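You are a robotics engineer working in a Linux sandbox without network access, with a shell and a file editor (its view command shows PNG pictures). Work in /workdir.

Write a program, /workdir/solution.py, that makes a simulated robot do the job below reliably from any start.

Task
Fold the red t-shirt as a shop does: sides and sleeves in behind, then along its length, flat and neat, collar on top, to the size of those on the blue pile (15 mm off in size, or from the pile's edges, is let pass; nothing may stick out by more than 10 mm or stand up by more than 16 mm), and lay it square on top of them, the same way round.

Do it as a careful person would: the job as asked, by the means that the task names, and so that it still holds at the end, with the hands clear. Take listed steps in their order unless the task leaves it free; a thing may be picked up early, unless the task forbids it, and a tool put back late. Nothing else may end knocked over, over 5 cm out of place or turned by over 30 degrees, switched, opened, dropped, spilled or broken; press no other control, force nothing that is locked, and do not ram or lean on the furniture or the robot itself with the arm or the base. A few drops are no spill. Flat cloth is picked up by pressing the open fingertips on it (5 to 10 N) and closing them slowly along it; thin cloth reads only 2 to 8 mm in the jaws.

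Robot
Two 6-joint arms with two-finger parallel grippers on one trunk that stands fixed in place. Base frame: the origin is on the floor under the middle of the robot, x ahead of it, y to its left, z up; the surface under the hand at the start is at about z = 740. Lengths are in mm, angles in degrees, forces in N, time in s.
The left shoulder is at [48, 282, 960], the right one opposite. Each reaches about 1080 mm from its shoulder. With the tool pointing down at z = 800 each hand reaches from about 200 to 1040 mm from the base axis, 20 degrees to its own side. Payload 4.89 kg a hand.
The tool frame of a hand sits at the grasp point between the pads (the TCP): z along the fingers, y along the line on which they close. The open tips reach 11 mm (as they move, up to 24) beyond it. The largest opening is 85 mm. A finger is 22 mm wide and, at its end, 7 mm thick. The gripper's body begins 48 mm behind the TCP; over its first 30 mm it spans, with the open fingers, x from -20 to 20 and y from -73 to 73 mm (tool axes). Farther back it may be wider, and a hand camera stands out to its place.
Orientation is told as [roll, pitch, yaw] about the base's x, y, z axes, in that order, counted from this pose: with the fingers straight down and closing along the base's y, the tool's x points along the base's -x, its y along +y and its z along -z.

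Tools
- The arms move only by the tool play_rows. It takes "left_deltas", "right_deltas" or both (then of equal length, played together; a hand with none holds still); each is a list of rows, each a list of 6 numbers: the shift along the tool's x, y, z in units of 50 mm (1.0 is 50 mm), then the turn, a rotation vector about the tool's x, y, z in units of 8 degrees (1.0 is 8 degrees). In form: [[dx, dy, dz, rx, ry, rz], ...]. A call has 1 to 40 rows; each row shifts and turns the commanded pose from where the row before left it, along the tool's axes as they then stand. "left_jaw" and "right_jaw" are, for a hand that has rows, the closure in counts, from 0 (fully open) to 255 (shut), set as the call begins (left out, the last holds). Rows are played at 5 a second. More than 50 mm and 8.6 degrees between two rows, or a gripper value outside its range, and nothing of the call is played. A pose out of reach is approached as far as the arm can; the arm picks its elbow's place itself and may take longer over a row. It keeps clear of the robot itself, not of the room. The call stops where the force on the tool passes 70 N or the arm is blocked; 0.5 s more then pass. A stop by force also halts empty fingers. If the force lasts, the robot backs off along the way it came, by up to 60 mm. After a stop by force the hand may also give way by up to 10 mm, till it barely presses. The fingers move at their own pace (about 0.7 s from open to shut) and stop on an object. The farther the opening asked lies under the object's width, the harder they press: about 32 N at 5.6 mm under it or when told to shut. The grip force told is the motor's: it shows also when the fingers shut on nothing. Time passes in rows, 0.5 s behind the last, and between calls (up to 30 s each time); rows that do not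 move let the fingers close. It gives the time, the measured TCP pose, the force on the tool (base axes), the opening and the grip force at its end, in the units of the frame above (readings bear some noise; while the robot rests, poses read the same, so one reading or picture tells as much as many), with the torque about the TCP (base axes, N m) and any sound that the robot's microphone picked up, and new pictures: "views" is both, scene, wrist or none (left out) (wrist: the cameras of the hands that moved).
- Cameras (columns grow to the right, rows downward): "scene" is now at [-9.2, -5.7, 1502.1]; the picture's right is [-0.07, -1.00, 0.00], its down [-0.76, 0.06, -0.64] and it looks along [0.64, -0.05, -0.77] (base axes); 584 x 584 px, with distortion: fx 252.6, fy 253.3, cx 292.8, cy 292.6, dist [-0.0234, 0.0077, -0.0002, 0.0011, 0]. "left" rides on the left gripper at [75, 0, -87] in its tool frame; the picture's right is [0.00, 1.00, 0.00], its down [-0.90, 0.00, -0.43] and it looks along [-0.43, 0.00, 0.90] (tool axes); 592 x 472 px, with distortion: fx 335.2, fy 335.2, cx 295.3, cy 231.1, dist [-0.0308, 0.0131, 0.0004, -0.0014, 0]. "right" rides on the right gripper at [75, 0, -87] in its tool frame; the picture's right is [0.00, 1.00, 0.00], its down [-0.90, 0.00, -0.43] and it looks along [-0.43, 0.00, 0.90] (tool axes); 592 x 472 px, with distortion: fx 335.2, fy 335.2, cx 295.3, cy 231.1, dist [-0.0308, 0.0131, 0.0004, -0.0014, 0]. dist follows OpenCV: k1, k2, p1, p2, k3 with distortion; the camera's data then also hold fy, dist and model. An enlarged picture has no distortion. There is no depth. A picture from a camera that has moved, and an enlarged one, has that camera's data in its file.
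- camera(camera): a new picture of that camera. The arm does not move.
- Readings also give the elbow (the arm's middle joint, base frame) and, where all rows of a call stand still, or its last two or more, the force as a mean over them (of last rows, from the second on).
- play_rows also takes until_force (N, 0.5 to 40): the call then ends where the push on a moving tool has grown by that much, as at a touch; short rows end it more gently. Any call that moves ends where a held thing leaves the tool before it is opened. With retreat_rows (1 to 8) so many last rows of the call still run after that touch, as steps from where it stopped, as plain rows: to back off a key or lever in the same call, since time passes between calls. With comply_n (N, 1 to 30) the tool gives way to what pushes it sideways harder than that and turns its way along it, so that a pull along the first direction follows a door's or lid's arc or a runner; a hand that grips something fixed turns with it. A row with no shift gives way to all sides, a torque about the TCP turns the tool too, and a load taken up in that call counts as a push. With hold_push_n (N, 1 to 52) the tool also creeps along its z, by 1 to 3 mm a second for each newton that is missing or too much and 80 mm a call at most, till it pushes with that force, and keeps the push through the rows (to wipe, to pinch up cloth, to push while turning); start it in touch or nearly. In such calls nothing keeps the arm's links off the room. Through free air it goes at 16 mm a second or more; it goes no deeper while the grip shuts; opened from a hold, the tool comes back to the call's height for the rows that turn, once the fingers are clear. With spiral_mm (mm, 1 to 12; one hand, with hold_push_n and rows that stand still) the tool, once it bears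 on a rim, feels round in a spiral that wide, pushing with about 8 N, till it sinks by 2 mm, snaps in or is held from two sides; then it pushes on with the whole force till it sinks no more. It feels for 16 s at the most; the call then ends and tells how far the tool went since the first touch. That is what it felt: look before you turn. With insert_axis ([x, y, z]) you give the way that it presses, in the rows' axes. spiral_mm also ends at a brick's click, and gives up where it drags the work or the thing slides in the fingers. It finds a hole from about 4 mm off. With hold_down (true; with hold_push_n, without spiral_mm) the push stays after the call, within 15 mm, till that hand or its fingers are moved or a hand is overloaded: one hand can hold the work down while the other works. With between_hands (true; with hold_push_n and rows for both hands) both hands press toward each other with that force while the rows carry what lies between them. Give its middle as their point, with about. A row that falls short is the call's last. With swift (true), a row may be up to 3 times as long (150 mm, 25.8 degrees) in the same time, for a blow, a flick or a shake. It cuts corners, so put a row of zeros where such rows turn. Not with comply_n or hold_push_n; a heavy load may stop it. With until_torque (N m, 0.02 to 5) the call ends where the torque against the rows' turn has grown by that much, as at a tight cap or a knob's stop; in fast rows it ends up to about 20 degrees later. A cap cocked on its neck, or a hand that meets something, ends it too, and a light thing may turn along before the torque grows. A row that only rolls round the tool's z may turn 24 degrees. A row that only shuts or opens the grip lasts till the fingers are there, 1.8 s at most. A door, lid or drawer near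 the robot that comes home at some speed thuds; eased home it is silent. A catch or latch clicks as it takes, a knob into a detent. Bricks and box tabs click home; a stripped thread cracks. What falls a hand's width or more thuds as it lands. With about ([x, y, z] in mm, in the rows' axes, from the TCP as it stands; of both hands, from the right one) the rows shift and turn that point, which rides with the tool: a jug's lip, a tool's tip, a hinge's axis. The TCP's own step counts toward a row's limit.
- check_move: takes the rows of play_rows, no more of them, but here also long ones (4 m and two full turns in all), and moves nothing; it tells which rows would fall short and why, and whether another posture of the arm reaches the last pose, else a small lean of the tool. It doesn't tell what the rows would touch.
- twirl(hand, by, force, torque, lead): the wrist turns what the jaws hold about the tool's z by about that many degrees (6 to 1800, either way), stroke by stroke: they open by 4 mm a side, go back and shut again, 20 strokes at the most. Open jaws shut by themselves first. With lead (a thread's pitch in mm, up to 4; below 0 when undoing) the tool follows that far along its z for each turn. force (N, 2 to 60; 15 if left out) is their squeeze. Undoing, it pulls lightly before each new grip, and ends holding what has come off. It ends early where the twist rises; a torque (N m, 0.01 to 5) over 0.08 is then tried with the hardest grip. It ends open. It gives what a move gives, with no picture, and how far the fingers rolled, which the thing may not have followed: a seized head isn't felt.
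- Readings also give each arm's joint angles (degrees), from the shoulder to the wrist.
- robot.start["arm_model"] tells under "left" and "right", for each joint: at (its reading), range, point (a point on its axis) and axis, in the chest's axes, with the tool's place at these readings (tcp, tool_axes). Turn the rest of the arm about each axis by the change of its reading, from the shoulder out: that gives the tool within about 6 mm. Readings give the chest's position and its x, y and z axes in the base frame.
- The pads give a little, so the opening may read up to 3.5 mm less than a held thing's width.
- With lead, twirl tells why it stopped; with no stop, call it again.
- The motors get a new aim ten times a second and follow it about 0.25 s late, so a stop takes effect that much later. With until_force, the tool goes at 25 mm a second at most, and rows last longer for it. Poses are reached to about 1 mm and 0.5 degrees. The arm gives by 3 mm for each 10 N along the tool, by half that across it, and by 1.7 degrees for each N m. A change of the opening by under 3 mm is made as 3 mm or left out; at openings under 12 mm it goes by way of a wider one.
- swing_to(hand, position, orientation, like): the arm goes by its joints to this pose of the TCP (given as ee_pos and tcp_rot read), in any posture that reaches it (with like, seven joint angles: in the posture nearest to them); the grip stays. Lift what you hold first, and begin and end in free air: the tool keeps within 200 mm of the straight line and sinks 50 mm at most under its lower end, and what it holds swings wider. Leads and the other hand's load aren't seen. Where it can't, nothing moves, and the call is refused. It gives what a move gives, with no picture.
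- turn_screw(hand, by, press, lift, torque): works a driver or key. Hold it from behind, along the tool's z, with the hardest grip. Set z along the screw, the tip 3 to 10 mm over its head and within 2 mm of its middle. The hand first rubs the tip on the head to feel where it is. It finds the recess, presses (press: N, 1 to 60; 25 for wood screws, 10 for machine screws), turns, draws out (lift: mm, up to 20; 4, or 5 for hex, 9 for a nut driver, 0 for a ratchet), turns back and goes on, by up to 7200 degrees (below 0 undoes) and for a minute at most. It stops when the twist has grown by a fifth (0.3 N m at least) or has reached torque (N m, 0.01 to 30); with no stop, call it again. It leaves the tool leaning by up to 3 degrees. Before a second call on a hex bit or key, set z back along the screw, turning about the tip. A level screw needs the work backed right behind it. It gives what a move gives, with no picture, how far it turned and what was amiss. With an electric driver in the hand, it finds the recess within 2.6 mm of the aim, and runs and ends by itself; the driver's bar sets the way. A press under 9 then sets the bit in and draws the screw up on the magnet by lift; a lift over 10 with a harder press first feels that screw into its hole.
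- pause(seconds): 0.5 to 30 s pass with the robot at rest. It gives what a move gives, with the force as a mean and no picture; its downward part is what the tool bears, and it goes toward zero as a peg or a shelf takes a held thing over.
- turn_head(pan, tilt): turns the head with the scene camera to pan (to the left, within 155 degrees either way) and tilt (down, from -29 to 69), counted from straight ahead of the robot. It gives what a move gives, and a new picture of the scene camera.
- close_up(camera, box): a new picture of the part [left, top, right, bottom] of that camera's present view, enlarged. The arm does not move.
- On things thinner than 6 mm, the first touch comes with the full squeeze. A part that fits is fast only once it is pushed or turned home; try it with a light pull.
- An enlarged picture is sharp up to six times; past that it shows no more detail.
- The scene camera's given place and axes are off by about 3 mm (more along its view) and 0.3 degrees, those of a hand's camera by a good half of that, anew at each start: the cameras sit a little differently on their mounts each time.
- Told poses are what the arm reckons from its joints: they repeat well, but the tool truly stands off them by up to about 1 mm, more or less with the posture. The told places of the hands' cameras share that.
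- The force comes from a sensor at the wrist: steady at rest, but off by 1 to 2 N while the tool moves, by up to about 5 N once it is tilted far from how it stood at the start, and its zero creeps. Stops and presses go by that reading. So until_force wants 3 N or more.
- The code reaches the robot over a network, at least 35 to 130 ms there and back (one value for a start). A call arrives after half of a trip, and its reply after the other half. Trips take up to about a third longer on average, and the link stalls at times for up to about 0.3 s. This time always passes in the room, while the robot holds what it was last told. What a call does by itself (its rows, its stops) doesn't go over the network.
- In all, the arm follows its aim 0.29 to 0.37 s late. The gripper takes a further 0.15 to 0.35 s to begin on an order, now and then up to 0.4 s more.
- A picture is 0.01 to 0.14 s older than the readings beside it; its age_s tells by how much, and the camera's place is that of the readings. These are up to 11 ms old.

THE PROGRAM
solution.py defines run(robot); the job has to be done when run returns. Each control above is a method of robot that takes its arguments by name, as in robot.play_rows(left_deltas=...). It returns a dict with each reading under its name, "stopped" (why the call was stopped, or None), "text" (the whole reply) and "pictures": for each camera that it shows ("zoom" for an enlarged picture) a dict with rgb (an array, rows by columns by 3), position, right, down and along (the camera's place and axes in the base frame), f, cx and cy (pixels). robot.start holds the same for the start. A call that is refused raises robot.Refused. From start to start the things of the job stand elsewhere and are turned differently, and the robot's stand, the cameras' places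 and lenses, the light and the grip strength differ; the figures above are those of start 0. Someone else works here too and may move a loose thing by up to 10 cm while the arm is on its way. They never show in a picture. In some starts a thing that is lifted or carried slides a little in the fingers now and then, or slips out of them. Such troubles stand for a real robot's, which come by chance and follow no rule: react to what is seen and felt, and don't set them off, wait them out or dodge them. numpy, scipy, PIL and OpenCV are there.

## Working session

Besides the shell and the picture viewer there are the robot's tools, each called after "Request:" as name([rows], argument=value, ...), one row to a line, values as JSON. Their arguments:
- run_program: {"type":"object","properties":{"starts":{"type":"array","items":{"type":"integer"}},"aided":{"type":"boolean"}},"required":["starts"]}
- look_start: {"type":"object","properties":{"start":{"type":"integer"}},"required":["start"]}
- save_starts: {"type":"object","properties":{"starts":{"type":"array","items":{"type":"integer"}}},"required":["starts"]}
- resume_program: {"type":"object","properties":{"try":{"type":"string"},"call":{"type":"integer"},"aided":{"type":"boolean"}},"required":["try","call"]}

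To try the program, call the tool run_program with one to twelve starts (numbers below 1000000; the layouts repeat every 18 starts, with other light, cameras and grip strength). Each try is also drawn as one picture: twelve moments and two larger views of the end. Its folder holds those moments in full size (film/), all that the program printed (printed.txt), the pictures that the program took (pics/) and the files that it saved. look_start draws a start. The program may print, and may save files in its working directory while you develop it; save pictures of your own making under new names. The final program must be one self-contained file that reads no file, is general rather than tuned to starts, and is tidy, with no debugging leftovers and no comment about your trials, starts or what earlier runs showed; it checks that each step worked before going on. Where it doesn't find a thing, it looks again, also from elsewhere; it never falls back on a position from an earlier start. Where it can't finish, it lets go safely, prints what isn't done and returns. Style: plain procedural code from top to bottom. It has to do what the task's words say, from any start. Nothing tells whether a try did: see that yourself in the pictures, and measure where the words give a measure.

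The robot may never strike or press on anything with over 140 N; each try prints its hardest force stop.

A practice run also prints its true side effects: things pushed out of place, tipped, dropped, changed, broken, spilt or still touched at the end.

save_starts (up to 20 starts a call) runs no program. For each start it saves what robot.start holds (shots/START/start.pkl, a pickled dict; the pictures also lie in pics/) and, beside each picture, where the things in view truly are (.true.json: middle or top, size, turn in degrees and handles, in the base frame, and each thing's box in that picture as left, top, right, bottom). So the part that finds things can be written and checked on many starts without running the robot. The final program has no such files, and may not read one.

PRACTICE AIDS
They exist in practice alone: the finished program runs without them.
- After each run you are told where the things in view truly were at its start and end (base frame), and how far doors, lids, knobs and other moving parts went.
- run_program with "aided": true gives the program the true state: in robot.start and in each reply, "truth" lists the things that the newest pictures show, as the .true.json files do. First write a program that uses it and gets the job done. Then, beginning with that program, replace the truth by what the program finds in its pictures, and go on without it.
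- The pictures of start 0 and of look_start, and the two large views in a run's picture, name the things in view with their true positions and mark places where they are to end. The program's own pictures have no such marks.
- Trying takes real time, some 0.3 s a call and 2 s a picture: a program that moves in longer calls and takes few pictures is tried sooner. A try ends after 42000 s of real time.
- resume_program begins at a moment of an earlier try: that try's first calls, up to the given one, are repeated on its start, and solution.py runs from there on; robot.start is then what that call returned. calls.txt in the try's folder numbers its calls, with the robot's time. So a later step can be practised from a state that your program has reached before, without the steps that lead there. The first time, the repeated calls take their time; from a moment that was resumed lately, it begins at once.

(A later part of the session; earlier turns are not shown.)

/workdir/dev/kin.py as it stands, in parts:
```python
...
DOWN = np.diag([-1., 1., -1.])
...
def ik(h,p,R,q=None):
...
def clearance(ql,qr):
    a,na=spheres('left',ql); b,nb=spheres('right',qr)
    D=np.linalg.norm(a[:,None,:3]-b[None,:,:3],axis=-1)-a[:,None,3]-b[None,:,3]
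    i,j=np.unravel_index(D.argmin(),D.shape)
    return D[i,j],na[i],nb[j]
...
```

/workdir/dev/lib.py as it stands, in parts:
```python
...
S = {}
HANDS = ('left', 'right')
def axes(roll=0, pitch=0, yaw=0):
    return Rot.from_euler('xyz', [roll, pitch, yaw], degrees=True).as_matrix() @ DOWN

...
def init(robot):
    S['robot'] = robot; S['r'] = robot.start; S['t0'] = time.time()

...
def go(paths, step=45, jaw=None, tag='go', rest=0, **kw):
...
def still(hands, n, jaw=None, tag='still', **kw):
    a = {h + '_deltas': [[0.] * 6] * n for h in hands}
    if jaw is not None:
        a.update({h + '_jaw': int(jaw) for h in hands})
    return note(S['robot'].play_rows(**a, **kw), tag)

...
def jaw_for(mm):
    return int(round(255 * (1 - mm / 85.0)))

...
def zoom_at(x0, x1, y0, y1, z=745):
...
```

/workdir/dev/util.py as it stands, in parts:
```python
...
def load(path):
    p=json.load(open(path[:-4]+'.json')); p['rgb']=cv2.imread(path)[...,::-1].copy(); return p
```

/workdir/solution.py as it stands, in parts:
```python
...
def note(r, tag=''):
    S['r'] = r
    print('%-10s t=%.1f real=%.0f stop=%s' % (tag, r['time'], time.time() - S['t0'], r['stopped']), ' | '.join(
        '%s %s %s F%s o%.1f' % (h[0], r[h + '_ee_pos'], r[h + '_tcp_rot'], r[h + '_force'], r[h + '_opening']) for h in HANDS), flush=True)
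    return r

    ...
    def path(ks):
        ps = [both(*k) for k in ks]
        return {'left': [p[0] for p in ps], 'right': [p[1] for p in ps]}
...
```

```bash
cd /workdir; cat >> dev/lib.py <<'E'

UP = np.array([0, 0, 1.])
def frame(th):
    d = np.array([np.cos(np.radians(th)), np.sin(np.radians(th)), 0])
    return d, np.array([-d[1], d[0], 0])

def tip_pose(tip, yaw, lean_to=None, lean=0):
    R = axes(0, 0, yaw)
    if lean:
        R = Rot.from_rotvec(np.cross(UP, lean_to) * np.radians(lean)).as_matrix() @ R
    return np.asarray(tip, float) - 24 * R[:, 2], R

def two(ps):
    return {'left': [p[0] for p in ps], 'right': [p[1] for p in ps]}

def things(r):
    tr = r['truth']
    return tr['things'] if isinstance(tr, dict) else tr

def red(r):
    return [t for t in things(r) if t['name'].startswith('red t')][0]
E
python3 - <<'E'
import pickle
print({tuple(pickle.load(open(f'/workdir/shots/{i}/start.pkl','rb'))['left_ee_pos'][:1])[0]:i for i in range(18)})
E
cat > dev/mk.py <<'E'
import pickle,sys,glob,os
ids={}
for f in glob.glob('/workdir/shots/*/start.pkl'):
    s=pickle.load(open(f,'rb')); ids[tuple(s['left_ee_pos'])]=int(f.split('/')[-2])
src=''.join(open('/workdir/dev/'+f).read()+'\n' for f in sys.argv[1:])
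open('/workdir/solution.py','w').write('IDS = %r\n'%ids+src)
E
cat > dev/e3.py <<'E'
VAR = {  # hmin, back, tilt1, lift, open2, wipe
 0: (95, 'high', 35, 'sym', 40, 0), 1: (95, 'low', 35, 'peel', 40, 1), 2: (95, 'high', 0, 'peel', 50, 1),
 3: (55, 'high', 35, 'peel', 50, 0), 4: (55, 'low', 0, 'sym', 50, 1), 5: (55, 'high', 0, 'sym', 32, 0),
 6: (55, 'low', 35, 'peel', 32, 1), 7: (120, 'high', 35, 'sym', 50, 1), 8: (120, 'slack', 35, 'peel', 40, 0),
 9: (95, 'high', 35, 'sym', 40, 1), 10: (95, 'slack', 0, 'sym', 40, 0), 11: (95, 'slack', 35, 'peel', 50, 1)}

def run(robot):
    init(robot); S['scene'] = robot.start['pictures']['scene']
    sid = IDS[tuple(robot.start['left_ee_pos'])]
    hmin, back, tilt1, lift, open2, wipe = VAR[sid]
    print('wall clock', time.strftime('%H:%M:%S'), sid, VAR[sid])
    t = red(robot.start)
    x0, c = t['own_corners'][0][0], t['neck'][1]
    pile = max((t for t in things(robot.start) if t['name'].startswith('folded blue')), key=lambda t: t['centre'][2])
    view = lambda: zoom_at(x0 - 60, x0 + 440, c - 230, c + 330)
    T = 740.; us, uh, V = 355, 16, 89
    go(two([(tip_pose([x0 + us, c + V, z], 0), tip_pose([x0 + uh, c + V, z], 0)) for z in (860, 747)]), step=49, jaw=jaw_for(34))
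    still(HANDS, 4, hold_push_n=7)
    still(HANDS, 2, jaw=255, hold_push_n=7, views='wrist')
    TH = 65
    D, N = frame(TH)
    C = np.array([x0 + 175, c + 75, T])
    def bar(mid, th, lean=0, offs=(0, 0)):
        d, n = frame(th)
        half = (us - uh + 3) / 2
        return tip_pose(mid + d * half + n * offs[0], th, n, lean), tip_pose(mid - d * half + n * offs[1], th, n, lean)
    def at(d, h, lean=0, offs=(0, 0)):
        return bar(C + D * ((us + uh) / 2 - 197) + N * (d - 90) + UP * h, TH, lean, offs)
    m0 = np.array([x0 + (us + uh) / 2, c + V, T])
    go(two([bar(m0 + UP * 50, 0)]), step=30, jaw=255, views='wrist')
    hang = C + D * ((us + uh) / 2 - 197) + N * 80 + UP * 325
    go(two([bar(m0 + [-15, 0, 200], 10), bar((m0 + hang) / 2 * [1, 1, 0] + UP * (T + 320), 35), at(170, 325)]), step=40, views='scene')
    go(two([at(100, 295), at(hmin - 205, hmin)]), step=30)
    t = red(view())
    oc = np.array(t['own_corners'])
    oh, os_ = (oc[1] - C) @ N + 90 - 60, (oc[2] - C) @ N + 90 - 141
    print('offsets hem, sleeve', oh, os_, 'along', (oc[1] - C) @ D, (oc[2] - C) @ D)
    o = ((oh + os_) / 2,) * 2
    if back == 'high':
        go(two([at(-50, 140, 0, o), at(0, 158, 0, o)]), step=30, views='both')
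        p = [at(30, 135, 0, o), at(100, 75, tilt1 / 2, o)]
    elif back == 'slack':
        go(two([at(-50, 140, 0, o), at(-20, 150, 0, o)]), step=30, views='both')
        p = [at(-10, 120, 0, o), at(90, 70, tilt1 / 2, o)]
    else:
        go(two([at(-50, 90, 0, o), at(0, 90, 0, o)]), step=30, views='both')
        p = [at(100, 60, tilt1 / 2, o)]
    end = 163 + tilt1 / 35 * 3
    go(two(p + [at(150, 25, tilt1, o), at(end, 6 + tilt1 / 7, tilt1, o)]), step=25, views='wrist')
    view()
    still(HANDS, 1, jaw=jaw_for(20))
    go(two([at(end + tilt1, 60, tilt1, o), at(end + 30, 130, 0, o)]), step=45, views='wrist')
    C = C + N * o[0]
    um = 190
    def mid(p, th, lean=0):
        d, n = frame(th)
        return tip_pose(p + n * 67, th - 90, -d, lean), tip_pose(p - n * 67, th + 90, -d, lean)
    M = C + D * (um - 197)
    a, b = at(end + 30, 130, 0, o)
    go(two([((a[0] + [0, 60, 60], axes(0, 0, TH - 90)), (b[0] + [0, -80, 60], axes(0, 0, TH + 90)))]), step=49, jaw=jaw_for(open2))
    view()
    go(two([mid(M + UP * 100, TH), mid(M + UP * 11, TH)]), step=49)
    still(HANDS, 4, hold_push_n=7, views='wrist')
    still(HANDS, 2, jaw=255, hold_push_n=7, views='wrist')
    k = 0.8 if lift == 'peel' else 0
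    go(two([mid(M + UP * 60 + D * 60 * k, TH)]), step=30, jaw=255, views='wrist')
    go(two([mid(M + UP * 180 + D * 180 * k, TH), mid(M + UP * 245 + D * 180 * k, TH)]), step=35, views='wrist')
    view()
    psi = pile['yaw'] + 90
    A, B = frame(psi)
    P = np.array([*pile['centre'][:2], 781.])
    pv = lambda: zoom_at(P[0] - 140, P[0] + 160, P[1] - 150, P[1] + 150, 790)
    go(two([mid(P + A * 125 + UP * 205, psi)]), step=35, views='both')
    go(two([mid(P + A * a + UP * h, psi, l) for a, h, l in ((122, 160, 0), (60, 135, 0), (-20, 80, 8), (-68, 28, 15), (-80, 10, 15))]), step=25, views='wrist')
    pv()
    still(HANDS, 1, jaw=jaw_for(26))
    if wipe:
        go(two([mid(P + A * a + UP * h, psi, l) for a, h, l in ((-80, 14, 15), (-118, 12, 10))]), step=15)
    a = -118 if wipe else -85
    go(two([mid(P + A * a + UP * 60, psi, 10), mid(P + A * -60 + UP * 200, psi, 0)]), step=45, views='wrist')
    a, b = mid(P + A * -60 + UP * 200, psi, 0)
    go(two([((a[0] + [0, 300, 50], None), (b[0] + [150, -150, 50], None))]), step=49, views='wrist')
    pv()
    print('wall clock', time.strftime('%H:%M:%S'))
E
python3 dev/mk.py lib.py e3.py; python3 -m py_compile solution.py
```

```text
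{628.0: 0, 686.1: 1, 607.1: 2, 680.8: 3, 679.9: 4, 657.4: 5, 537.8: 6, 641.3: 7, 641.2: 8, 606.3: 9, 607.3: 10, 658.4: 11, 520.6: 12, 665.2: 13, 505.8: 14, 666.0: 15, 534.4: 16, 600.6: 17}
```

```bash
cd /workdir; cat > dev/fake.py <<'E'
# kinematic dry run of solution.py: reach and arm-to-arm clearance, no cloth
import sys, pickle, json, numpy as np, importlib.util, io, contextlib
sys.path.insert(0,'/workdir/dev')
from kin import *
class Fake:
    class Refused(Exception): pass
    def __init__(s,i):
        s.start=pickle.load(open(f'/workdir/shots/{i}/start.pkl','rb'))
        s.start['truth']=json.load(open(f'/workdir/shots/{i}/pics/000_scene.true.json'))['things']
        s.r=dict(s.start); s.n=0; s.log=[]; s.rows=0
        s.p={h:np.array(s.r[h+'_ee_pos']) for h in ('left','right')}; s.R={h:axes(*s.r[h+'_tcp_rot']) for h in s.p}
        s.q={h:ik(h,s.p[h],s.R[h])[0] for h in s.p}
    def play_rows(s,**k):
        s.n+=1; n=len(k.get('left_deltas') or k.get('right_deltas')); worst=[0,999,'']; s.rows+=n
        assert n<=40
        for i in range(n):
            mv=False
            for h in s.p:
                if h+'_deltas' in k:
                    r=np.array(k[h+'_deltas'][i]); assert np.linalg.norm(r[:3])<=1.0001 and np.linalg.norm(r[3:])<=1.07
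                    if not r.any(): continue
                    mv=True
                    s.p[h]=s.p[h]+s.R[h]@r[:3]*50; s.R[h]=s.R[h]@Rot.from_rotvec(np.radians(r[3:]*8)).as_matrix()
                    s.q[h],e=ik(h,s.p[h],s.R[h],s.q[h]); worst[0]=max(worst[0],e)
            if mv:
                c=clearance(s.q['left'],s.q['right'])
                if c[0]<worst[1]: worst[1:]=c[0],c[1]+'/'+c[2]
        if worst[0]>1 or worst[1]<20: s.log.append('call %d err %.0f clr %.0f %s'%(s.n,*worst))
        s.r=dict(s.r)
        for h in s.p:
            s.r[h+'_ee_pos']=list(s.p[h].round(1)); s.r[h+'_tcp_rot']=list(Rot.from_matrix(s.R[h]@DOWN).as_euler('xyz',degrees=True).round(2))
        return s.r
    def close_up(s,**k):
        s.n+=1; return s.r
if __name__=='__main__':
    for i in map(int,sys.argv[1:]):
        src=open('/workdir/solution.py').read().replace('o = ((oh + os_) / 2,) * 2','o=(0,0)')
        g={}; exec(src,g); f=Fake(i)
        with contextlib.redirect_stdout(io.StringIO()): g['run'](f)
        print(i,f.rows,f.log)
E
python3 dev/fake.py 0 1 2 3 4 5 6 7 8 9 10 11
```

```text
0 142 ['call 21 err 186 clr 4 box/box', 'call 22 err 119 clr 26 box/box']
1 147 ['call 19 err 943 clr 18 box/w2', 'call 21 err 1218 clr 192 elbow/link', 'call 22 err 1283 clr 182 w2/elbow', 'call 25 err 1280 clr 147 w2/elbow', 'call 26 err 1245 clr 135 w2/elbow', 'call 27 err 1177 clr 235 w2/elbow']
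2 149 ['call 6 err 105 clr 192 cam/box', 'call 19 err 938 clr 19 link/w2', 'call 21 err 935 clr -36 w2/fore', 'call 22 err 298 clr -76 w3/elbow', 'call 25 err 293 clr -92 w3/elbow', 'call 26 err 257 clr -91 w3/elbow', 'call 27 err 69 clr -27 box/fore']
3 153 ['call 21 err 155 clr 8 box/box', 'call 22 err 84 clr 26 box/box']
4 143 ['call 21 err 0 clr 6 box/box']
5 144 ['call 21 err 54 clr 5 box/box']
6 154 ['call 6 err 146 clr 192 cam/box', 'call 21 err 367 clr 8 box/box', 'call 22 err 282 clr 26 box/box']
7 142 ['call 21 err 76 clr 8 box/box']
8 147 ['call 19 err 938 clr 19 link/w2', 'call 21 err 935 clr 2 w1/fore', 'call 22 err 302 clr -75 w3/fore', 'call 25 err 269 clr -74 w3/fore', 'call 26 err 66 clr -27 box/fore']
9 149 ['call 21 err 314 clr -0 box/box', 'call 22 err 246 clr 26 box/box']
10 139 ['call 21 err 277 clr 6 box/box', 'call 22 err 214 clr 26 box/box']
11 151 ['call 19 err 942 clr 24 box/box', 'call 21 err 938 clr -60 w2/fore', 'call 22 err 298 clr -66 w2/fore', 'call 25 err 293 clr -79 w3/elbow', 'call 26 err 257 clr -76 w3/elbow', 'call 27 err 44 clr -18 w3/fore']
```

```bash
cd /workdir; python3 - <<'E'
s=open('dev/e3.py').read()
s=s.replace("""1: (95, 'low', 35, 'peel', 40, 1), 2: (95, 'high', 0, 'peel', 50, 1)""","""1: (95, 'low', 35, 'sym', 40, 1), 2: (95, 'high', 0, 'sym', 50, 1)""")
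s=s.replace("8: (120, 'slack', 35, 'peel', 40, 0)","8: (120, 'slack', 35, 'sym', 40, 0)").replace("9: (95, 'high', 35, 'sym', 40, 1), 10: (95, 'slack', 0, 'sym', 40, 0), 11: (95, 'slack', 35, 'peel', 50, 1)","9: (95, 'high', 35, 'peel', 40, 1), 10: (95, 'slack', 0, 'peel', 40, 0), 11: (95, 'slack', 35, 'sym', 50, 1)")
s=s.replace("""go(two([bar(m0 + [-15, 0, 200], 10), bar((m0 + hang) / 2 * [1, 1, 0] + UP * (T + 320), 35), at(170, 325)]), step=40, views='scene')""",
"""go(two([bar((m0 + (hang - m0) * f) * [1, 1, 0] + UP * (T + h), TH * f) for f, h in ((.1, 120), (.25, 185), (.45, 245), (.7, 295), (1, 325))]), step=45, views='scene')""")
s=s.replace("k = 0.8 if","k = 0.6 if")
s=s.replace("""mid(M + UP * 245 + D * 180 * k, TH)]), step=35, views='wrist')""","""mid(M + UP * 220 + D * 180 * k, TH)]), step=35, views='wrist')
    top = M + UP * 220 + D * 180 * k""")
s=s.replace("""go(two([mid(P + A * 125 + UP * 205, psi)]), step=35, views='both')""","""far = P + A * 122 + UP * 180
    via = far + B * 190
    go(two([mid(top + (via - top) * f, TH + (psi - TH) * f, 25 * f) for f in np.linspace(0, 1, 10)[1:]] + [mid(far, psi, 25)]), step=35, views='both')""")
s=s.replace("((122, 160, 0), (60, 135, 0), (-20, 80, 8), (-68, 28, 15), (-80, 10, 15))","((110, 160, 25), (60, 135, 25), (-20, 80, 22), (-68, 28, 15), (-80, 10, 15))")
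open('dev/e3.py','w').write(s)
E
python3 dev/mk.py lib.py e3.py; python3 dev/fake.py 0 1 2 3 4 5 6 7 8 9 10 11
```

```text
0 145 []
1 145 []
2 146 ['call 6 err 105 clr 192 cam/box']
3 155 []
4 146 []
5 146 []
6 153 ['call 6 err 146 clr 192 cam/box']
7 145 []
8 144 []
9 161 []
10 143 []
11 149 []
```

```bash
cd /workdir; python3 - <<'E'
import pickle
for i in (2,6):
    s=pickle.load(open(f'/workdir/shots/{i}/start.pkl','rb')); print(s['left_tcp_rot'],s['right_tcp_rot'],s['left_ee_pos'])
s=open('dev/e3.py').read()
print([l for l in s.splitlines() if 'f, h' in l])
E
cd dev; python3 - <<'E'
from kin import *
for x0,c in ((510,-15),(460,-65)):
  for h in (0,50,120,185):
    print(x0,c,h,ik('left',[x0+355,c+89,764+h],axes())[1].round())
E
```

```text
[0.0, -0.1, 0.0] [0.0, 0.0, 0.0] [607.1, 236.2, 990.0]
[0.0, 0.0, 0.0] [0.0, 0.0, 0.0] [537.8, 158.2, 1060.4]
["    go(two([bar((m0 + (hang - m0) * f) * [1, 1, 0] + UP * (T + h), TH * f) for f, h in ((.1, 120), (.25, 185), (.45, 245), (.7, 295), (1, 325))]), step=45, views='scene')"]
510 -15 0 0.0
510 -15 50 0.0
510 -15 120 0.0
510 -15 185 0.0
460 -65 0 0.0
460 -65 50 0.0
460 -65 120 0.0
460 -65 185 0.0
```

```bash
cd /workdir; sed -i "s/C = np.array(\[x0 + 175, c + 75, T\])/C = np.array([x0 + 150, c + 75, T])/; s/ 6: (55, 'low'/ 6: (75, 'low'/" dev/e3.py; python3 dev/mk.py lib.py e3.py; python3 dev/fake.py 0 1 2 3 4 5 6 7 8 9 10 11
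```

```text
0 145 []
1 145 []
2 146 []
3 154 []
4 146 []
5 146 []
6 150 []
7 145 []
8 144 []
9 161 []
10 143 []
11 149 []
```

Request:
run_program(starts=[0,1,2,3,4,5,6,7,8,9,10,11], aided=true)

```text
start 0: the program ran to its end; ended at 56 s after 27 calls; force stops 0; side effects: none; picture: runs/004_start0/film.png
truly, at the start (base frame, mm): red t-shirt middle [615.0, -65.0, 742.0], its own corners (two of the hem, then the upper outer ends) [[410.0, 86.0, 742.0], [410.0, -215.0, 743.0], [716.0, -295.0, 743.0], [716.0, 166.0, 743.0]], the middle of its top edge [795.0, -65.0, 742.0], 100% lying open; folded blue t-shirt middle [504.0, -330.0, 770.0], turned -92.0 degrees; folded blue t-shirt middle [509.0, -324.0, 750.0], turned -95.0 degrees; pink napkin middle [517.0, 370.0, 746.0], its own corners [[403.0, 461.0, 744.0], [416.0, 218.0, 753.0], [519.0, 444.0, 745.0], [652.0, 476.0, 744.0]], 66% lying open; green knob middle [644.0, -535.0, 755.0], turned -90.0 degrees; yellow knob middle [582.0, -535.0, 755.0], turned -90.0 degrees; thumb nut middle [715.0, -535.0, 749.0], turned -90.0 degrees; napkin tray middle [800.0, 380.0, 749.0], turned -90.0 degrees; pink knob middle [520.0, -535.0, 755.0], turned -90.0 degrees; thumb nut middle [777.0, -535.0, 749.0], turned -90.0 degrees; blue cup lid middle [770.0, 540.0, 755.0], turned -90.0 degrees; heart ring middle [525.0, -645.0, 758.0], turned -78.0 degrees
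truly, at the end (base frame, mm): red t-shirt middle [501.0, -326.0, 792.0], its own corners (two of the hem, then the upper outer ends) [[597.0, -251.0, 784.0], [595.0, -388.0, 787.0], [561.0, -322.0, 786.0], [543.0, -343.0, 790.0]], the middle of its top edge [596.0, -331.0, 786.0], 31% lying open; yellow knob middle [582.0, -535.0, 755.0], turned -90.0 degrees; green knob middle [644.0, -535.0, 755.0], turned -90.0 degrees; pink knob middle [520.0, -535.0, 755.0], turned -90.0 degrees; heart ring middle [525.0, -645.0, 758.0], turned -78.0 degrees; thumb nut middle [715.0, -535.0, 749.0], turned -90.0 degrees; thumb nut middle [777.0, -535.0, 749.0], turned -90.0 degrees; triangle ring middle [529.0, -730.0, 758.0], turned -99.0 degrees; onigiri press base middle [650.0, -730.0, 797.0], turned -90.0 degrees; folded blue t-shirt middle [504.0, -330.0, 770.0], turned -92.0 degrees; folded blue t-shirt middle [509.0, -324.0, 750.0], turned -95.0 degrees; mould plate middle [765.0, -730.0, 748.0], turned -88.0 degrees; guide bar middle [840.0, -730.0, 745.0], turned -91.0 degrees
0, -5.0, 883.0], 'top_z': 976.0, 'own_corners': [[512.0, 22.0, 785.0], [617.0, -44.0, 784.0], [562.0, -16.0, 827.0], [589.0, -1.0, 840.0]], 'lies_open': 0.13, 'neck': [596.0, 26.0, 790.0]}
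    {'name': 'folded blue t-shirt', 'centre': [504.0, -330.0, 770.0], 'size': [180.0, 199.0, 20.0], 'yaw': -92.0, 'tilt': 0, 'foot_top_z': [760.0, 781.0]}
    {'name': 'folded blue t-shirt', 'centre': [509.0, -324.0, 750.0], 'size': [180.0, 199.0, 20.0], 'yaw': -95.0, 'tilt': 0, 'foot_top_z': [740.0, 760.0]}
go         t=46.5 real=1847 stop=None l [617.8, -267.4, 982.2] [24.8, 0.3, -91.8] F[0.8, 0.8, -0.7] o5.9 | r [612.4, -401.5, 982.1] [-24.8, -0.1, 87.9] F[0.7, 1.6, -1.1] o5.9
go         t=49.6 real=2002 stop=None l [421.5, -259.8, 815.4] [15.2, 0.0, -92.1] F[1.3, 0.4, 3.2] o6.4 | r [415.9, -392.7, 815.2] [-15.1, -0.2, 87.9] F[1.7, 0.7, 1.4] o6.4
    {'name': 'red t-shirt', 'centre': [501.0, -326.0, 791.0], 'top_z': 814.0, 'own_corners': [[596.0, -251.0, 784.0], [595.0, -388.0, 789.0], [560.0, -322.0, 787.0], [543.0, -343.0, 790.0]], 'lies_open': 0.3, 'neck': [595.0, -331.0, 786.0]}
    {'name': 'folded blue t-shirt', 'centre': [503.0, -330.0, 770.0], 'size': [180.0, 199.0, 20.0], 'yaw': -92.0, 'tilt': 0, 'foot_top_z': [760.0, 780.0]}
    {'name': 'folded blue t-shirt', 'centre': [509.0, -324.0, 750.0], 'size': [180.0, 199.0, 20.0], 'yaw': -95.0, 'tilt': 0, 'foot_top_z': [740.0, 760.0]}
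still      t=51.2 real=2112 stop=None l [420.7, -259.7, 813.9] [15.2, 0.0, -92.1] F[0.0, 0.8, 0.4] o26.4 | r [415.9, -392.5, 814.2] [-15.0, -0.2, 87.8] F[0.7, 0.5, -0.2] o26.4
go         t=53.3 real=2176 stop=None l [447.2, -260.2, 1004.0] [-0.1, 0.0, -92.2] F[-0.2, -0.5, -0.4] o26.4 | r [441.0, -394.3, 1005.3] [-0.1, 0.2, 88.1] F[0.2, -0.1, 0.1] o26.4
go         t=55.6 real=2184 stop=None l [445.0, 39.3, 1054.5] [0.0, 0.0, -92.1] F[-0.6, -0.5, 0.3] o26.4 | r [592.1, -545.2, 1054.0] [-0.1, 0.1, 88.1] F[0.0, -0.1, 0.2] o26.4
    {'name': 'red t-shirt', 'centre': [501.0, -326.0, 792.0], 'top_z': 815.0, 'own_corners': [[597.0, -251.0, 784.0], [595.0, -388.0, 787.0], [561.0, -322.0, 786.0], [543.0, -343.0, 790.0]], 'lies_open': 0.31, 'neck': [596.0, -331.0, 786.0]}
    {'name': 'folded blue t-shirt', 'centre': [504.0, -330.0, 770.0], 'size': [180.0, 199.0, 20.0], 'yaw': -92.0, 'tilt': 0, 'foot_top_z': [760.0, 781.0]}
    {'name': 'folded blue t-shirt', 'centre': [509.0, -324.0, 750.0], 'size': [180.0, 199.0, 20.0], 'yaw': -95.0, 'tilt': 0, 'foot_top_z': [740.0, 760.0]}
wall clock 01:13:05

start 1: the program ran to its end; ended at 57 s after 28 calls; force stops 0; side effects: none; picture: runs/004_start1/film.png
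truly, at the start (base frame, mm): red t-shirt middle [715.0, 35.0, 742.0], its own corners (two of the hem, then the upper outer ends) [[510.0, 186.0, 742.0], [510.0, -115.0, 743.0], [816.0, -195.0, 743.0], [816.0, 266.0, 743.0]], the middle of its top edge [895.0, 35.0, 742.0], 100% lying open; folded blue t-shirt middle [599.0, -222.0, 770.0], turned -84.0 degrees; folded blue t-shirt middle [604.0, -216.0, 750.0], turned -87.0 degrees; pink napkin middle [617.0, 470.0, 746.0], its own corners [[503.0, 561.0, 744.0], [516.0, 318.0, 753.0], [619.0, 544.0, 745.0], [752.0, 576.0, 744.0]], 66% lying open; napkin tray middle [900.0, 480.0, 749.0], turned -90.0 degrees; pink knob middle [620.0, -435.0, 755.0], turned -90.0 degrees; yellow knob middle [682.0, -435.0, 755.0], turned -90.0 degrees; green knob middle [744.0, -435.0, 755.0], turned -90.0 degrees; thumb nut middle [815.0, -435.0, 749.0], turned -90.0 degrees
truly, at the end (base frame, mm): red t-shirt middle [595.0, -214.0, 793.0], its own corners (two of the hem, then the upper outer ends) [[677.0, -133.0, 786.0], [694.0, -258.0, 801.0], [656.0, -207.0, 786.0], [652.0, -212.0, 790.0]], the middle of its top edge [691.0, -204.0, 791.0], 30% lying open; yellow knob middle [682.0, -435.0, 755.0], turned -90.0 degrees; green knob middle [744.0, -435.0, 755.0], turned -90.0 degrees; pink knob middle [620.0, -435.0, 755.0], turned -90.0 degrees; heart ring middle [625.0, -545.0, 758.0], turned -78.0 degrees; thumb nut middle [815.0, -435.0, 749.0], turned -90.0 degrees; thumb nut middle [877.0, -435.0, 749.0], turned -90.0 degrees; onigiri press base middle [750.0, -630.0, 797.0], turned -90.0 degrees; triangle ring middle [629.0, -630.0, 758.0], turned -99.0 degrees; folded blue t-shirt middle [599.0, -223.0,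 770.0], turned -84.0 degrees; folded blue t-shirt middle [604.0, -216.0, 750.0], turned -87.0 degrees; mould plate middle [865.0, -630.0, 748.0], turned -88.0 degrees; round ring middle [625.0, -715.0, 758.0], turned -90.0 degrees; guide bar middle [940.0, -630.0, 745.0], turned -91.0 degrees
'name': 'folded blue t-shirt', 'centre': [599.0, -222.0, 770.0], 'size': [180.0, 199.0, 20.0], 'yaw': -84.0, 'tilt': 0, 'foot_top_z': [760.0, 781.0]}
    {'name': 'folded blue t-shirt', 'centre': [604.0, -216.0, 750.0], 'size': [180.0, 199.0, 20.0], 'yaw': -87.0, 'tilt': 0, 'foot_top_z': [740.0, 760.0]}
go         t=45.6 real=1836 stop=None l [702.4, -144.0, 983.7] [25.1, -0.3, -83.8] F[-0.9, -1.8, -1.3] o6.1 | r [718.5, -277.4, 983.1] [-25.0, 0.3, 96.2] F[0.2, -0.4, -1.6] o3.6
go         t=48.9 real=2003 stop=None l [507.0, -163.2, 816.5] [15.1, 0.1, -84.2] F[1.4, -0.4, 3.4] o6.5 | r [520.9, -296.8, 814.6] [-15.0, -0.3, 96.2] F[0.2, -0.2, -0.5] o3.6
    {'name': 'red t-shirt', 'centre': [596.0, -214.0, 793.0], 'top_z': 829.0, 'own_corners': [[676.0, -133.0, 787.0], [695.0, -257.0, 801.0], [656.0, -206.0, 787.0], [652.0, -212.0, 790.0]], 'lies_open': 0.28, 'neck': [691.0, -204.0, 794.0]}
    {'name': 'folded blue t-shirt', 'centre': [599.0, -223.0, 770.0], 'size': [180.0, 199.0, 20.0], 'yaw': -84.0, 'tilt': 0, 'foot_top_z': [760.0, 780.0]}
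    {'name': 'folded blue t-shirt', 'centre': [604.0, -216.0, 750.0], 'size': [180.0, 199.0, 20.0], 'yaw': -87.0, 'tilt': 0, 'foot_top_z': [740.0, 760.0]}
still      t=51.1 real=2159 stop=None l [507.1, -163.2, 816.4] [15.1, 0.2, -84.2] F[-1.0, -0.7, -0.1] o26.3 | r [520.1, -297.0, 814.7] [-15.0, -0.3, 96.2] F[-0.1, 0.0, -1.0] o25.6
go         t=52.7 real=2220 stop=None l [470.3, -168.1, 815.2] [10.2, 0.0, -84.2] F[-0.4, -0.7, 0.0] o26.3 | r [484.6, -301.1, 816.3] [-10.1, -0.2, 95.8] F[-0.3, -0.3, -0.9] o25.6
go         t=54.6 real=2244 stop=None l [532.6, -160.8, 1004.0] [-0.5, -0.2, -83.8] F[-0.2, 0.0, -0.5] o26.3 | r [546.8, -294.0, 1005.4] [-0.1, 0.4, 95.8] F[-0.3, 0.3, -0.6] o25.6
go         t=56.9 real=2252 stop=None l [532.4, 138.7, 1056.5] [-0.4, -0.4, -83.8] F[-0.5, -0.1, -0.4] o26.3 | r [697.2, -444.5, 1054.2] [0.0, 0.3, 95.9] F[0.3, 0.0, -1.2] o25.6
    {'name': 'red t-shirt', 'centre': [595.0, -214.0, 793.0], 'top_z': 830.0, 'own_corners': [[677.0, -133.0, 786.0], [694.0, -258.0, 801.0], [656.0, -207.0, 786.0], [652.0, -212.0, 790.0]], 'lies_open': 0.3, 'neck': [691.0, -204.0, 791.0]}
    {'name': 'folded blue t-shirt', 'centre': [599.0, -223.0, 770.0], 'size': [180.0, 199.0, 20.0], 'yaw': -84.0, 'tilt': 0, 'foot_top_z': [760.0, 781.0]}
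    {'name': 'folded blue t-shirt', 'centre': [604.0, -216.0, 750.0], 'size': [180.0, 199.0, 20.0], 'yaw': -87.0, 'tilt': 0, 'foot_top_z': [740.0, 760.0]}
wall clock 01:14:14

start 2: the program ran to its end; ended at 57 s after 28 calls; force stops 0; side effects: none; picture: runs/004_start2/film.png
truly, at the start (base frame, mm): red t-shirt middle [715.0, -15.0, 742.0], its own corners (two of the hem, then the upper outer ends) [[510.0, 136.0, 742.0], [510.0, -165.0, 743.0], [816.0, -245.0, 743.0], [816.0, 216.0, 743.0]], the middle of its top edge [895.0, -15.0, 742.0], 100% lying open; pink napkin middle [617.0, 420.0, 746.0], its own corners [[503.0, 511.0, 744.0], [516.0, 268.0, 753.0], [619.0, 494.0, 745.0], [752.0, 526.0, 744.0]], 66% lying open; folded blue t-shirt middle [588.0, -289.0, 770.0], turned -88.0 degrees; folded blue t-shirt middle [594.0, -283.0, 750.0], turned -91.0 degrees; yellow knob middle [682.0, -485.0, 755.0], turned -90.0 degrees; green knob middle [744.0, -485.0, 755.0], turned -90.0 degrees; pink knob middle [620.0, -485.0, 755.0], turned -90.0 degrees; thumb nut middle [815.0, -485.0, 749.0], turned -90.0 degrees; thumb nut middle [877.0, -485.0, 749.0], turned -90.0 degrees; heart ring middle [625.0, -595.0, 758.0], turned -78.0 degrees; napkin tray middle [900.0, 430.0, 749.0], turned -90.0 degrees
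truly, at the end (base frame, mm): red t-shirt middle [573.0, -288.0, 792.0], its own corners (two of the hem, then the upper outer ends) [[670.0, -211.0, 796.0], [666.0, -309.0, 791.0], [614.0, -269.0, 785.0], [615.0, -314.0, 794.0]], the middle of its top edge [669.0, -285.0, 789.0], 29% lying open; yellow knob middle [682.0, -485.0, 755.0], turned -90.0 degrees; pink knob middle [620.0, -485.0, 755.0], turned -90.0 degrees; green knob middle [744.0, -485.0, 755.0], turned -90.0 degrees; heart ring middle [625.0, -595.0, 758.0], turned -78.0 degrees; thumb nut middle [815.0, -485.0, 749.0], turned -90.0 degrees; triangle ring middle [629.0, -680.0, 758.0], turned -99.0 degrees; onigiri press base middle [750.0, -680.0, 797.0], turned -90.0 degrees; thumb nut middle [877.0, -485.0, 749.0], turned -90.0 degrees; folded blue t-shirt middle [588.0, -289.0, 770.0], turned -88.0 degrees; folded blue t-shirt middle [594.0, -283.0, 750.0], turned -91.0 degrees; round ring middle [625.0, -765.0, 758.0], turned -90.0 degrees; mould plate middle [865.0, -680.0, 748.0], turned -88.0 degrees; guide bar middle [940.0, -680.0, 745.0], turned -91.0 degrees
0, 790.0]}
    {'name': 'folded blue t-shirt', 'centre': [588.0, -289.0, 770.0], 'size': [180.0, 199.0, 20.0], 'yaw': -88.0, 'tilt': 0, 'foot_top_z': [760.0, 781.0]}
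    {'name': 'folded blue t-shirt', 'centre': [594.0, -283.0, 750.0], 'size': [180.0, 199.0, 20.0], 'yaw': -91.0, 'tilt': 0, 'foot_top_z': [740.0, 760.0]}
go         t=44.6 real=1686 stop=None l [697.4, -217.5, 984.3] [24.7, 0.0, -87.7] F[-0.3, 0.5, -0.3] o6.0 | r [702.2, -351.1, 981.3] [-25.2, 0.0, 91.8] F[0.6, 0.7, -0.2] o6.4
go         t=47.7 real=1853 stop=None l [500.1, -225.1, 815.4] [15.2, -0.3, -88.0] F[1.8, 0.9, 4.7] o6.4 | r [504.3, -358.9, 815.3] [-15.0, 0.0, 92.3] F[2.4, 0.2, 2.8] o6.4
    {'name': 'red t-shirt', 'centre': [580.0, -289.0, 792.0], 'top_z': 814.0, 'own_corners': [[670.0, -213.0, 795.0], [667.0, -311.0, 790.0], [621.0, -271.0, 785.0], [623.0, -317.0, 794.0]], 'lies_open': 0.28, 'neck': [679.0, -292.0, 787.0]}
    {'name': 'folded blue t-shirt', 'centre': [588.0, -289.0, 770.0], 'size': [180.0, 199.0, 20.0], 'yaw': -88.0, 'tilt': 0, 'foot_top_z': [760.0, 781.0]}
    {'name': 'folded blue t-shirt', 'centre': [594.0, -283.0, 750.0], 'size': [180.0, 199.0, 20.0], 'yaw': -91.0, 'tilt': 0, 'foot_top_z': [740.0, 760.0]}
still      t=50.9 real=2049 stop=None l [499.7, -226.2, 816.5] [15.4, -0.3, -88.0] F[-0.3, 0.4, 0.2] o26.0 | r [504.3, -359.9, 814.4] [-15.0, 0.0, 92.3] F[0.5, 0.3, 0.1] o26.5
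go         t=52.4 real=2129 stop=None l [462.9, -225.7, 813.9] [9.7, 0.1, -88.0] F[1.0, -0.2, -0.4] o26.0 | r [468.3, -359.8, 816.5] [-10.0, -0.4, 91.8] F[0.7, 0.2, 0.0] o26.5
go         t=54.4 real=2170 stop=None l [526.1, -224.9, 1004.9] [-0.2, 0.1, -88.1] F[0.3, 0.0, -0.4] o26.0 | r [530.3, -357.5, 1005.4] [-0.1, 0.3, 91.9] F[0.0, -0.1, -0.4] o26.5
go         t=56.6 real=2176 stop=None l [525.3, 76.5, 1054.8] [-0.1, 0.1, -88.1] F[0.3, -0.2, -0.5] o26.0 | r [680.9, -508.0, 1054.0] [-0.1, 0.2, 92.0] F[-0.4, 0.3, -0.8] o26.5
    {'name': 'red t-shirt', 'centre': [573.0, -288.0, 792.0], 'top_z': 814.0, 'own_corners': [[670.0, -211.0, 796.0], [666.0, -309.0, 791.0], [614.0, -269.0, 785.0], [615.0, -314.0, 794.0]], 'lies_open': 0.29, 'neck': [669.0, -285.0, 789.0]}
    {'name': 'folded blue t-shirt', 'centre': [588.0, -289.0, 770.0], 'size': [180.0, 199.0, 20.0], 'yaw': -88.0, 'tilt': 0, 'foot_top_z': [760.0, 781.0]}
    {'name': 'folded blue t-shirt', 'centre': [594.0, -283.0, 750.0], 'size': [180.0, 199.0, 20.0], 'yaw': -91.0, 'tilt': 0, 'foot_top_z': [740.0, 760.0]}
wall clock 01:13:45

start 3: the program ran to its end; ended at 56 s after 27 calls; force stops 0; side effects: none; picture: runs/004_start3/film.png
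truly, at the start (base frame, mm): red t-shirt middle [615.0, -65.0, 742.0], its own corners (two of the hem, then the upper outer ends) [[410.0, 86.0, 742.0], [410.0, -215.0, 743.0], [716.0, -295.0, 743.0], [716.0, 166.0, 743.0]], the middle of its top edge [795.0, -65.0, 742.0], 100% lying open; napkin tray middle [800.0, 380.0, 749.0], turned -90.0 degrees; folded blue t-shirt middle [497.0, -349.0, 770.0], turned -86.0 degrees; pink napkin middle [517.0, 370.0, 746.0], its own corners [[403.0, 461.0, 744.0], [416.0, 218.0, 753.0], [519.0, 444.0, 745.0], [652.0, 476.0, 744.0]], 66% lying open; folded blue t-shirt middle [503.0, -342.0, 750.0], turned -88.0 degrees; green knob middle [644.0, -535.0, 755.0], turned -90.0 degrees; yellow knob middle [582.0, -535.0, 755.0], turned -90.0 degrees; thumb nut middle [715.0, -535.0, 749.0], turned -90.0 degrees; pink knob middle [520.0, -535.0, 755.0], turned -90.0 degrees; thumb nut middle [777.0, -535.0, 749.0], turned -90.0 degrees; blue cup lid middle [770.0, 540.0, 755.0], turned -90.0 degrees; heart ring middle [525.0, -645.0, 758.0], turned -78.0 degrees
truly, at the end (base frame, mm): red t-shirt middle [490.0, -348.0, 791.0], its own corners (two of the hem, then the upper outer ends) [[575.0, -286.0, 788.0], [579.0, -377.0, 788.0], [560.0, -344.0, 787.0], [536.0, -363.0, 791.0]], the middle of its top edge [589.0, -341.0, 784.0], 31% lying open; yellow knob middle [582.0, -535.0, 755.0], turned -90.0 degrees; green knob middle [644.0, -535.0, 755.0], turned -90.0 degrees; pink knob middle [520.0, -535.0, 755.0], turned -90.0 degrees; heart ring middle [525.0, -645.0, 758.0], turned -78.0 degrees; thumb nut middle [715.0, -535.0, 749.0], turned -90.0 degrees; triangle ring middle [529.0, -730.0, 758.0], turned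 -99.0 degrees; onigiri press base middle [650.0, -730.0, 797.0], turned -90.0 degrees; thumb nut middle [777.0, -535.0, 749.0], turned -90.0 degrees; folded blue t-shirt middle [497.0, -349.0, 770.0], turned -86.0 degrees; mould plate middle [765.0, -730.0, 748.0], turned -88.0 degrees; folded blue t-shirt middle [502.0, -342.0, 750.0], turned -88.0 degrees; guide bar middle [840.0, -730.0, 745.0], turned -91.0 degrees
 -25.1] F[-0.1, 0.1, -0.2] o7.6 | r [656.5, -3.6, 819.9] [0.3, 0.0, 155.0] F[-0.3, -0.1, -0.1] o5.5
go         t=42.2 real=1640 stop=None l [567.2, 117.9, 984.6] [0.2, 0.3, -25.1] F[0.4, 0.0, -0.2] o7.6 | r [688.5, 61.7, 984.5] [-0.2, -0.1, 155.0] F[-0.3, 0.4, -0.4] o5.5
    {'name': 'red t-shirt', 'centre': [627.0, 94.0, 886.0], 'top_z': 982.0, 'own_corners': [[574.0, 109.0, 793.0], [652.0, 75.0, 794.0], [616.0, 86.0, 819.0], [643.0, 90.0, 841.0]], 'lies_open': 0.12, 'neck': [644.0, 127.0, 791.0]}
go         t=46.4 real=1819 stop=None l [604.6, -275.0, 983.8] [25.0, -0.2, -85.5] F[0.6, 0.1, -0.3] o7.2 | r [613.4, -409.0, 984.1] [-24.9, 0.0, 94.0] F[-0.5, 0.0, 0.4] o5.5
go         t=49.6 real=2012 stop=None l [407.4, -286.7, 815.0] [15.2, 0.1, -86.1] F[2.5, -0.2, 2.5] o7.2 | r [416.0, -421.7, 815.2] [-15.3, 0.1, 94.0] F[1.3, 0.3, 3.7] o5.5
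    {'name': 'red t-shirt', 'centre': [490.0, -347.0, 791.0], 'top_z': 812.0, 'own_corners': [[575.0, -286.0, 789.0], [579.0, -377.0, 789.0], [560.0, -344.0, 787.0], [536.0, -363.0, 791.0]], 'lies_open': 0.3, 'neck': [588.0, -342.0, 787.0]}
    {'name': 'folded blue t-shirt', 'centre': [497.0, -349.0, 770.0], 'size': [180.0, 199.0, 20.0], 'yaw': -86.0, 'tilt': 0, 'foot_top_z': [760.0, 780.0]}
    {'name': 'folded blue t-shirt', 'centre': [502.0, -342.0, 750.0], 'size': [180.0, 199.0, 20.0], 'yaw': -88.0, 'tilt': 0, 'foot_top_z': [740.0, 760.0]}
still      t=51.3 real=2127 stop=None l [407.1, -286.7, 814.3] [15.1, 0.1, -86.1] F[0.6, 0.0, 0.4] o26.4 | r [416.0, -421.6, 814.2] [-15.3, 0.1, 94.0] F[0.0, 0.0, 0.7] o26.4
go         t=53.3 real=2174 stop=None l [432.7, -285.8, 1004.9] [0.0, -0.1, -86.2] F[0.5, -0.2, 0.6] o26.4 | r [442.1, -419.8, 1004.8] [0.1, 0.3, 93.9] F[-0.4, 0.1, -0.2] o26.4
go         t=55.5 real=2181 stop=None l [432.0, 14.2, 1054.8] [0.0, -0.2, -86.2] F[0.8, 0.0, -0.3] o26.4 | r [592.5, -569.8, 1053.8] [0.3, 0.0, 93.9] F[-0.4, 0.3, 0.3] o26.4
    {'name': 'red t-shirt', 'centre': [490.0, -348.0, 791.0], 'top_z': 815.0, 'own_corners': [[575.0, -286.0, 788.0], [579.0, -377.0, 788.0], [560.0, -344.0, 787.0], [536.0, -363.0, 791.0]], 'lies_open': 0.31, 'neck': [589.0, -341.0, 784.0]}
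    {'name': 'folded blue t-shirt', 'centre': [497.0, -349.0, 770.0], 'size': [180.0, 199.0, 20.0], 'yaw': -86.0, 'tilt': 0, 'foot_top_z': [760.0, 781.0]}
    {'name': 'folded blue t-shirt', 'centre': [502.0, -342.0, 750.0], 'size': [180.0, 199.0, 20.0], 'yaw': -88.0, 'tilt': 0, 'foot_top_z': [740.0, 760.0]}
wall clock 01:13:52

start 4: the program ran to its end; ended at 58 s after 28 calls; force stops 0; side effects: none; picture: runs/004_start4/film.png
truly, at the start (base frame, mm): red t-shirt middle [665.0, 35.0, 742.0], its own corners (two of the hem, then the upper outer ends) [[460.0, 186.0, 742.0], [460.0, -116.0, 743.0], [766.0, -195.0, 743.0], [766.0, 265.0, 743.0]], the middle of its top edge [845.0, 35.0, 742.0], 100% lying open; folded blue t-shirt middle [536.0, -236.0, 770.0], turned -89.0 degrees; folded blue t-shirt middle [541.0, -230.0, 750.0], turned -91.0 degrees; yellow knob middle [632.0, -435.0, 755.0], turned -90.0 degrees; pink knob middle [570.0, -435.0, 755.0], turned -90.0 degrees; green knob middle [694.0, -435.0, 755.0], turned -90.0 degrees; pink napkin middle [567.0, 470.0, 746.0], its own corners [[453.0, 561.0, 744.0], [466.0, 317.0, 753.0], [569.0, 544.0, 745.0], [702.0, 576.0, 744.0]], 66% lying open; thumb nut middle [765.0, -435.0, 749.0], turned -90.0 degrees; napkin tray middle [850.0, 480.0, 749.0], turned -90.0 degrees; thumb nut middle [827.0, -435.0, 749.0], turned -90.0 degrees; heart ring middle [575.0, -545.0, 758.0], turned -78.0 degrees
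truly, at the end (base frame, mm): red t-shirt middle [523.0, -233.0, 793.0], its own corners (two of the hem, then the upper outer ends) [[611.0, -193.0, 794.0], [620.0, -269.0, 787.0], [565.0, -206.0, 787.0], [566.0, -260.0, 795.0]], the middle of its top edge [618.0, -234.0, 786.0], 28% lying open; yellow knob middle [632.0, -435.0, 755.0], turned -90.0 degrees; pink knob middle [570.0, -435.0, 755.0], turned -90.0 degrees; green knob middle [694.0, -435.0, 755.0], turned -90.0 degrees; heart ring middle [575.0, -545.0, 758.0], turned -78.0 degrees; thumb nut middle [765.0, -435.0, 749.0], turned -90.0 degrees; triangle ring middle [579.0, -631.0, 758.0], turned -99.0 degrees; onigiri press base middle [700.0, -630.0, 797.0], turned -90.0 degrees; thumb nut middle [827.0, -435.0, 749.0], turned -90.0 degrees; folded blue t-shirt middle [536.0, -236.0, 770.0], turned -89.0 degrees; folded blue t-shirt middle [541.0, -230.0, 750.0], turned -91.0 degrees; round ring middle [575.0, -715.0, 758.0], turned -90.0 degrees; mould plate middle [815.0, -630.0, 748.0], turned -88.0 degrees; guide bar middle [890.0, -630.0, 745.0], turned -91.0 degrees
788.0]}
    {'name': 'folded blue t-shirt', 'centre': [536.0, -236.0, 770.0], 'size': [180.0, 199.0, 20.0], 'yaw': -89.0, 'tilt': 0, 'foot_top_z': [760.0, 781.0]}
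    {'name': 'folded blue t-shirt', 'centre': [541.0, -230.0, 750.0], 'size': [180.0, 199.0, 20.0], 'yaw': -91.0, 'tilt': 0, 'foot_top_z': [740.0, 760.0]}
go         t=47.4 real=1893 stop=None l [646.7, -167.5, 981.3] [24.6, 0.2, -89.0] F[-0.4, 0.8, -1.4] o6.5 | r [650.8, -301.8, 983.7] [-25.0, 0.1, 91.2] F[0.7, 0.2, -0.2] o6.8
go         t=50.8 real=2098 stop=None l [449.3, -170.6, 815.4] [15.3, 0.1, -88.9] F[1.5, 0.0, 2.3] o6.5 | r [450.4, -304.3, 815.3] [-15.2, 0.2, 91.1] F[1.7, 0.1, 2.5] o7.1
    {'name': 'red t-shirt', 'centre': [528.0, -234.0, 793.0], 'top_z': 815.0, 'own_corners': [[613.0, -194.0, 793.0], [620.0, -269.0, 788.0], [567.0, -207.0, 787.0], [572.0, -261.0, 798.0]], 'lies_open': 0.27, 'neck': [624.0, -239.0, 785.0]}
    {'name': 'folded blue t-shirt', 'centre': [536.0, -236.0, 770.0], 'size': [180.0, 199.0, 20.0], 'yaw': -89.0, 'tilt': 0, 'foot_top_z': [760.0, 780.0]}
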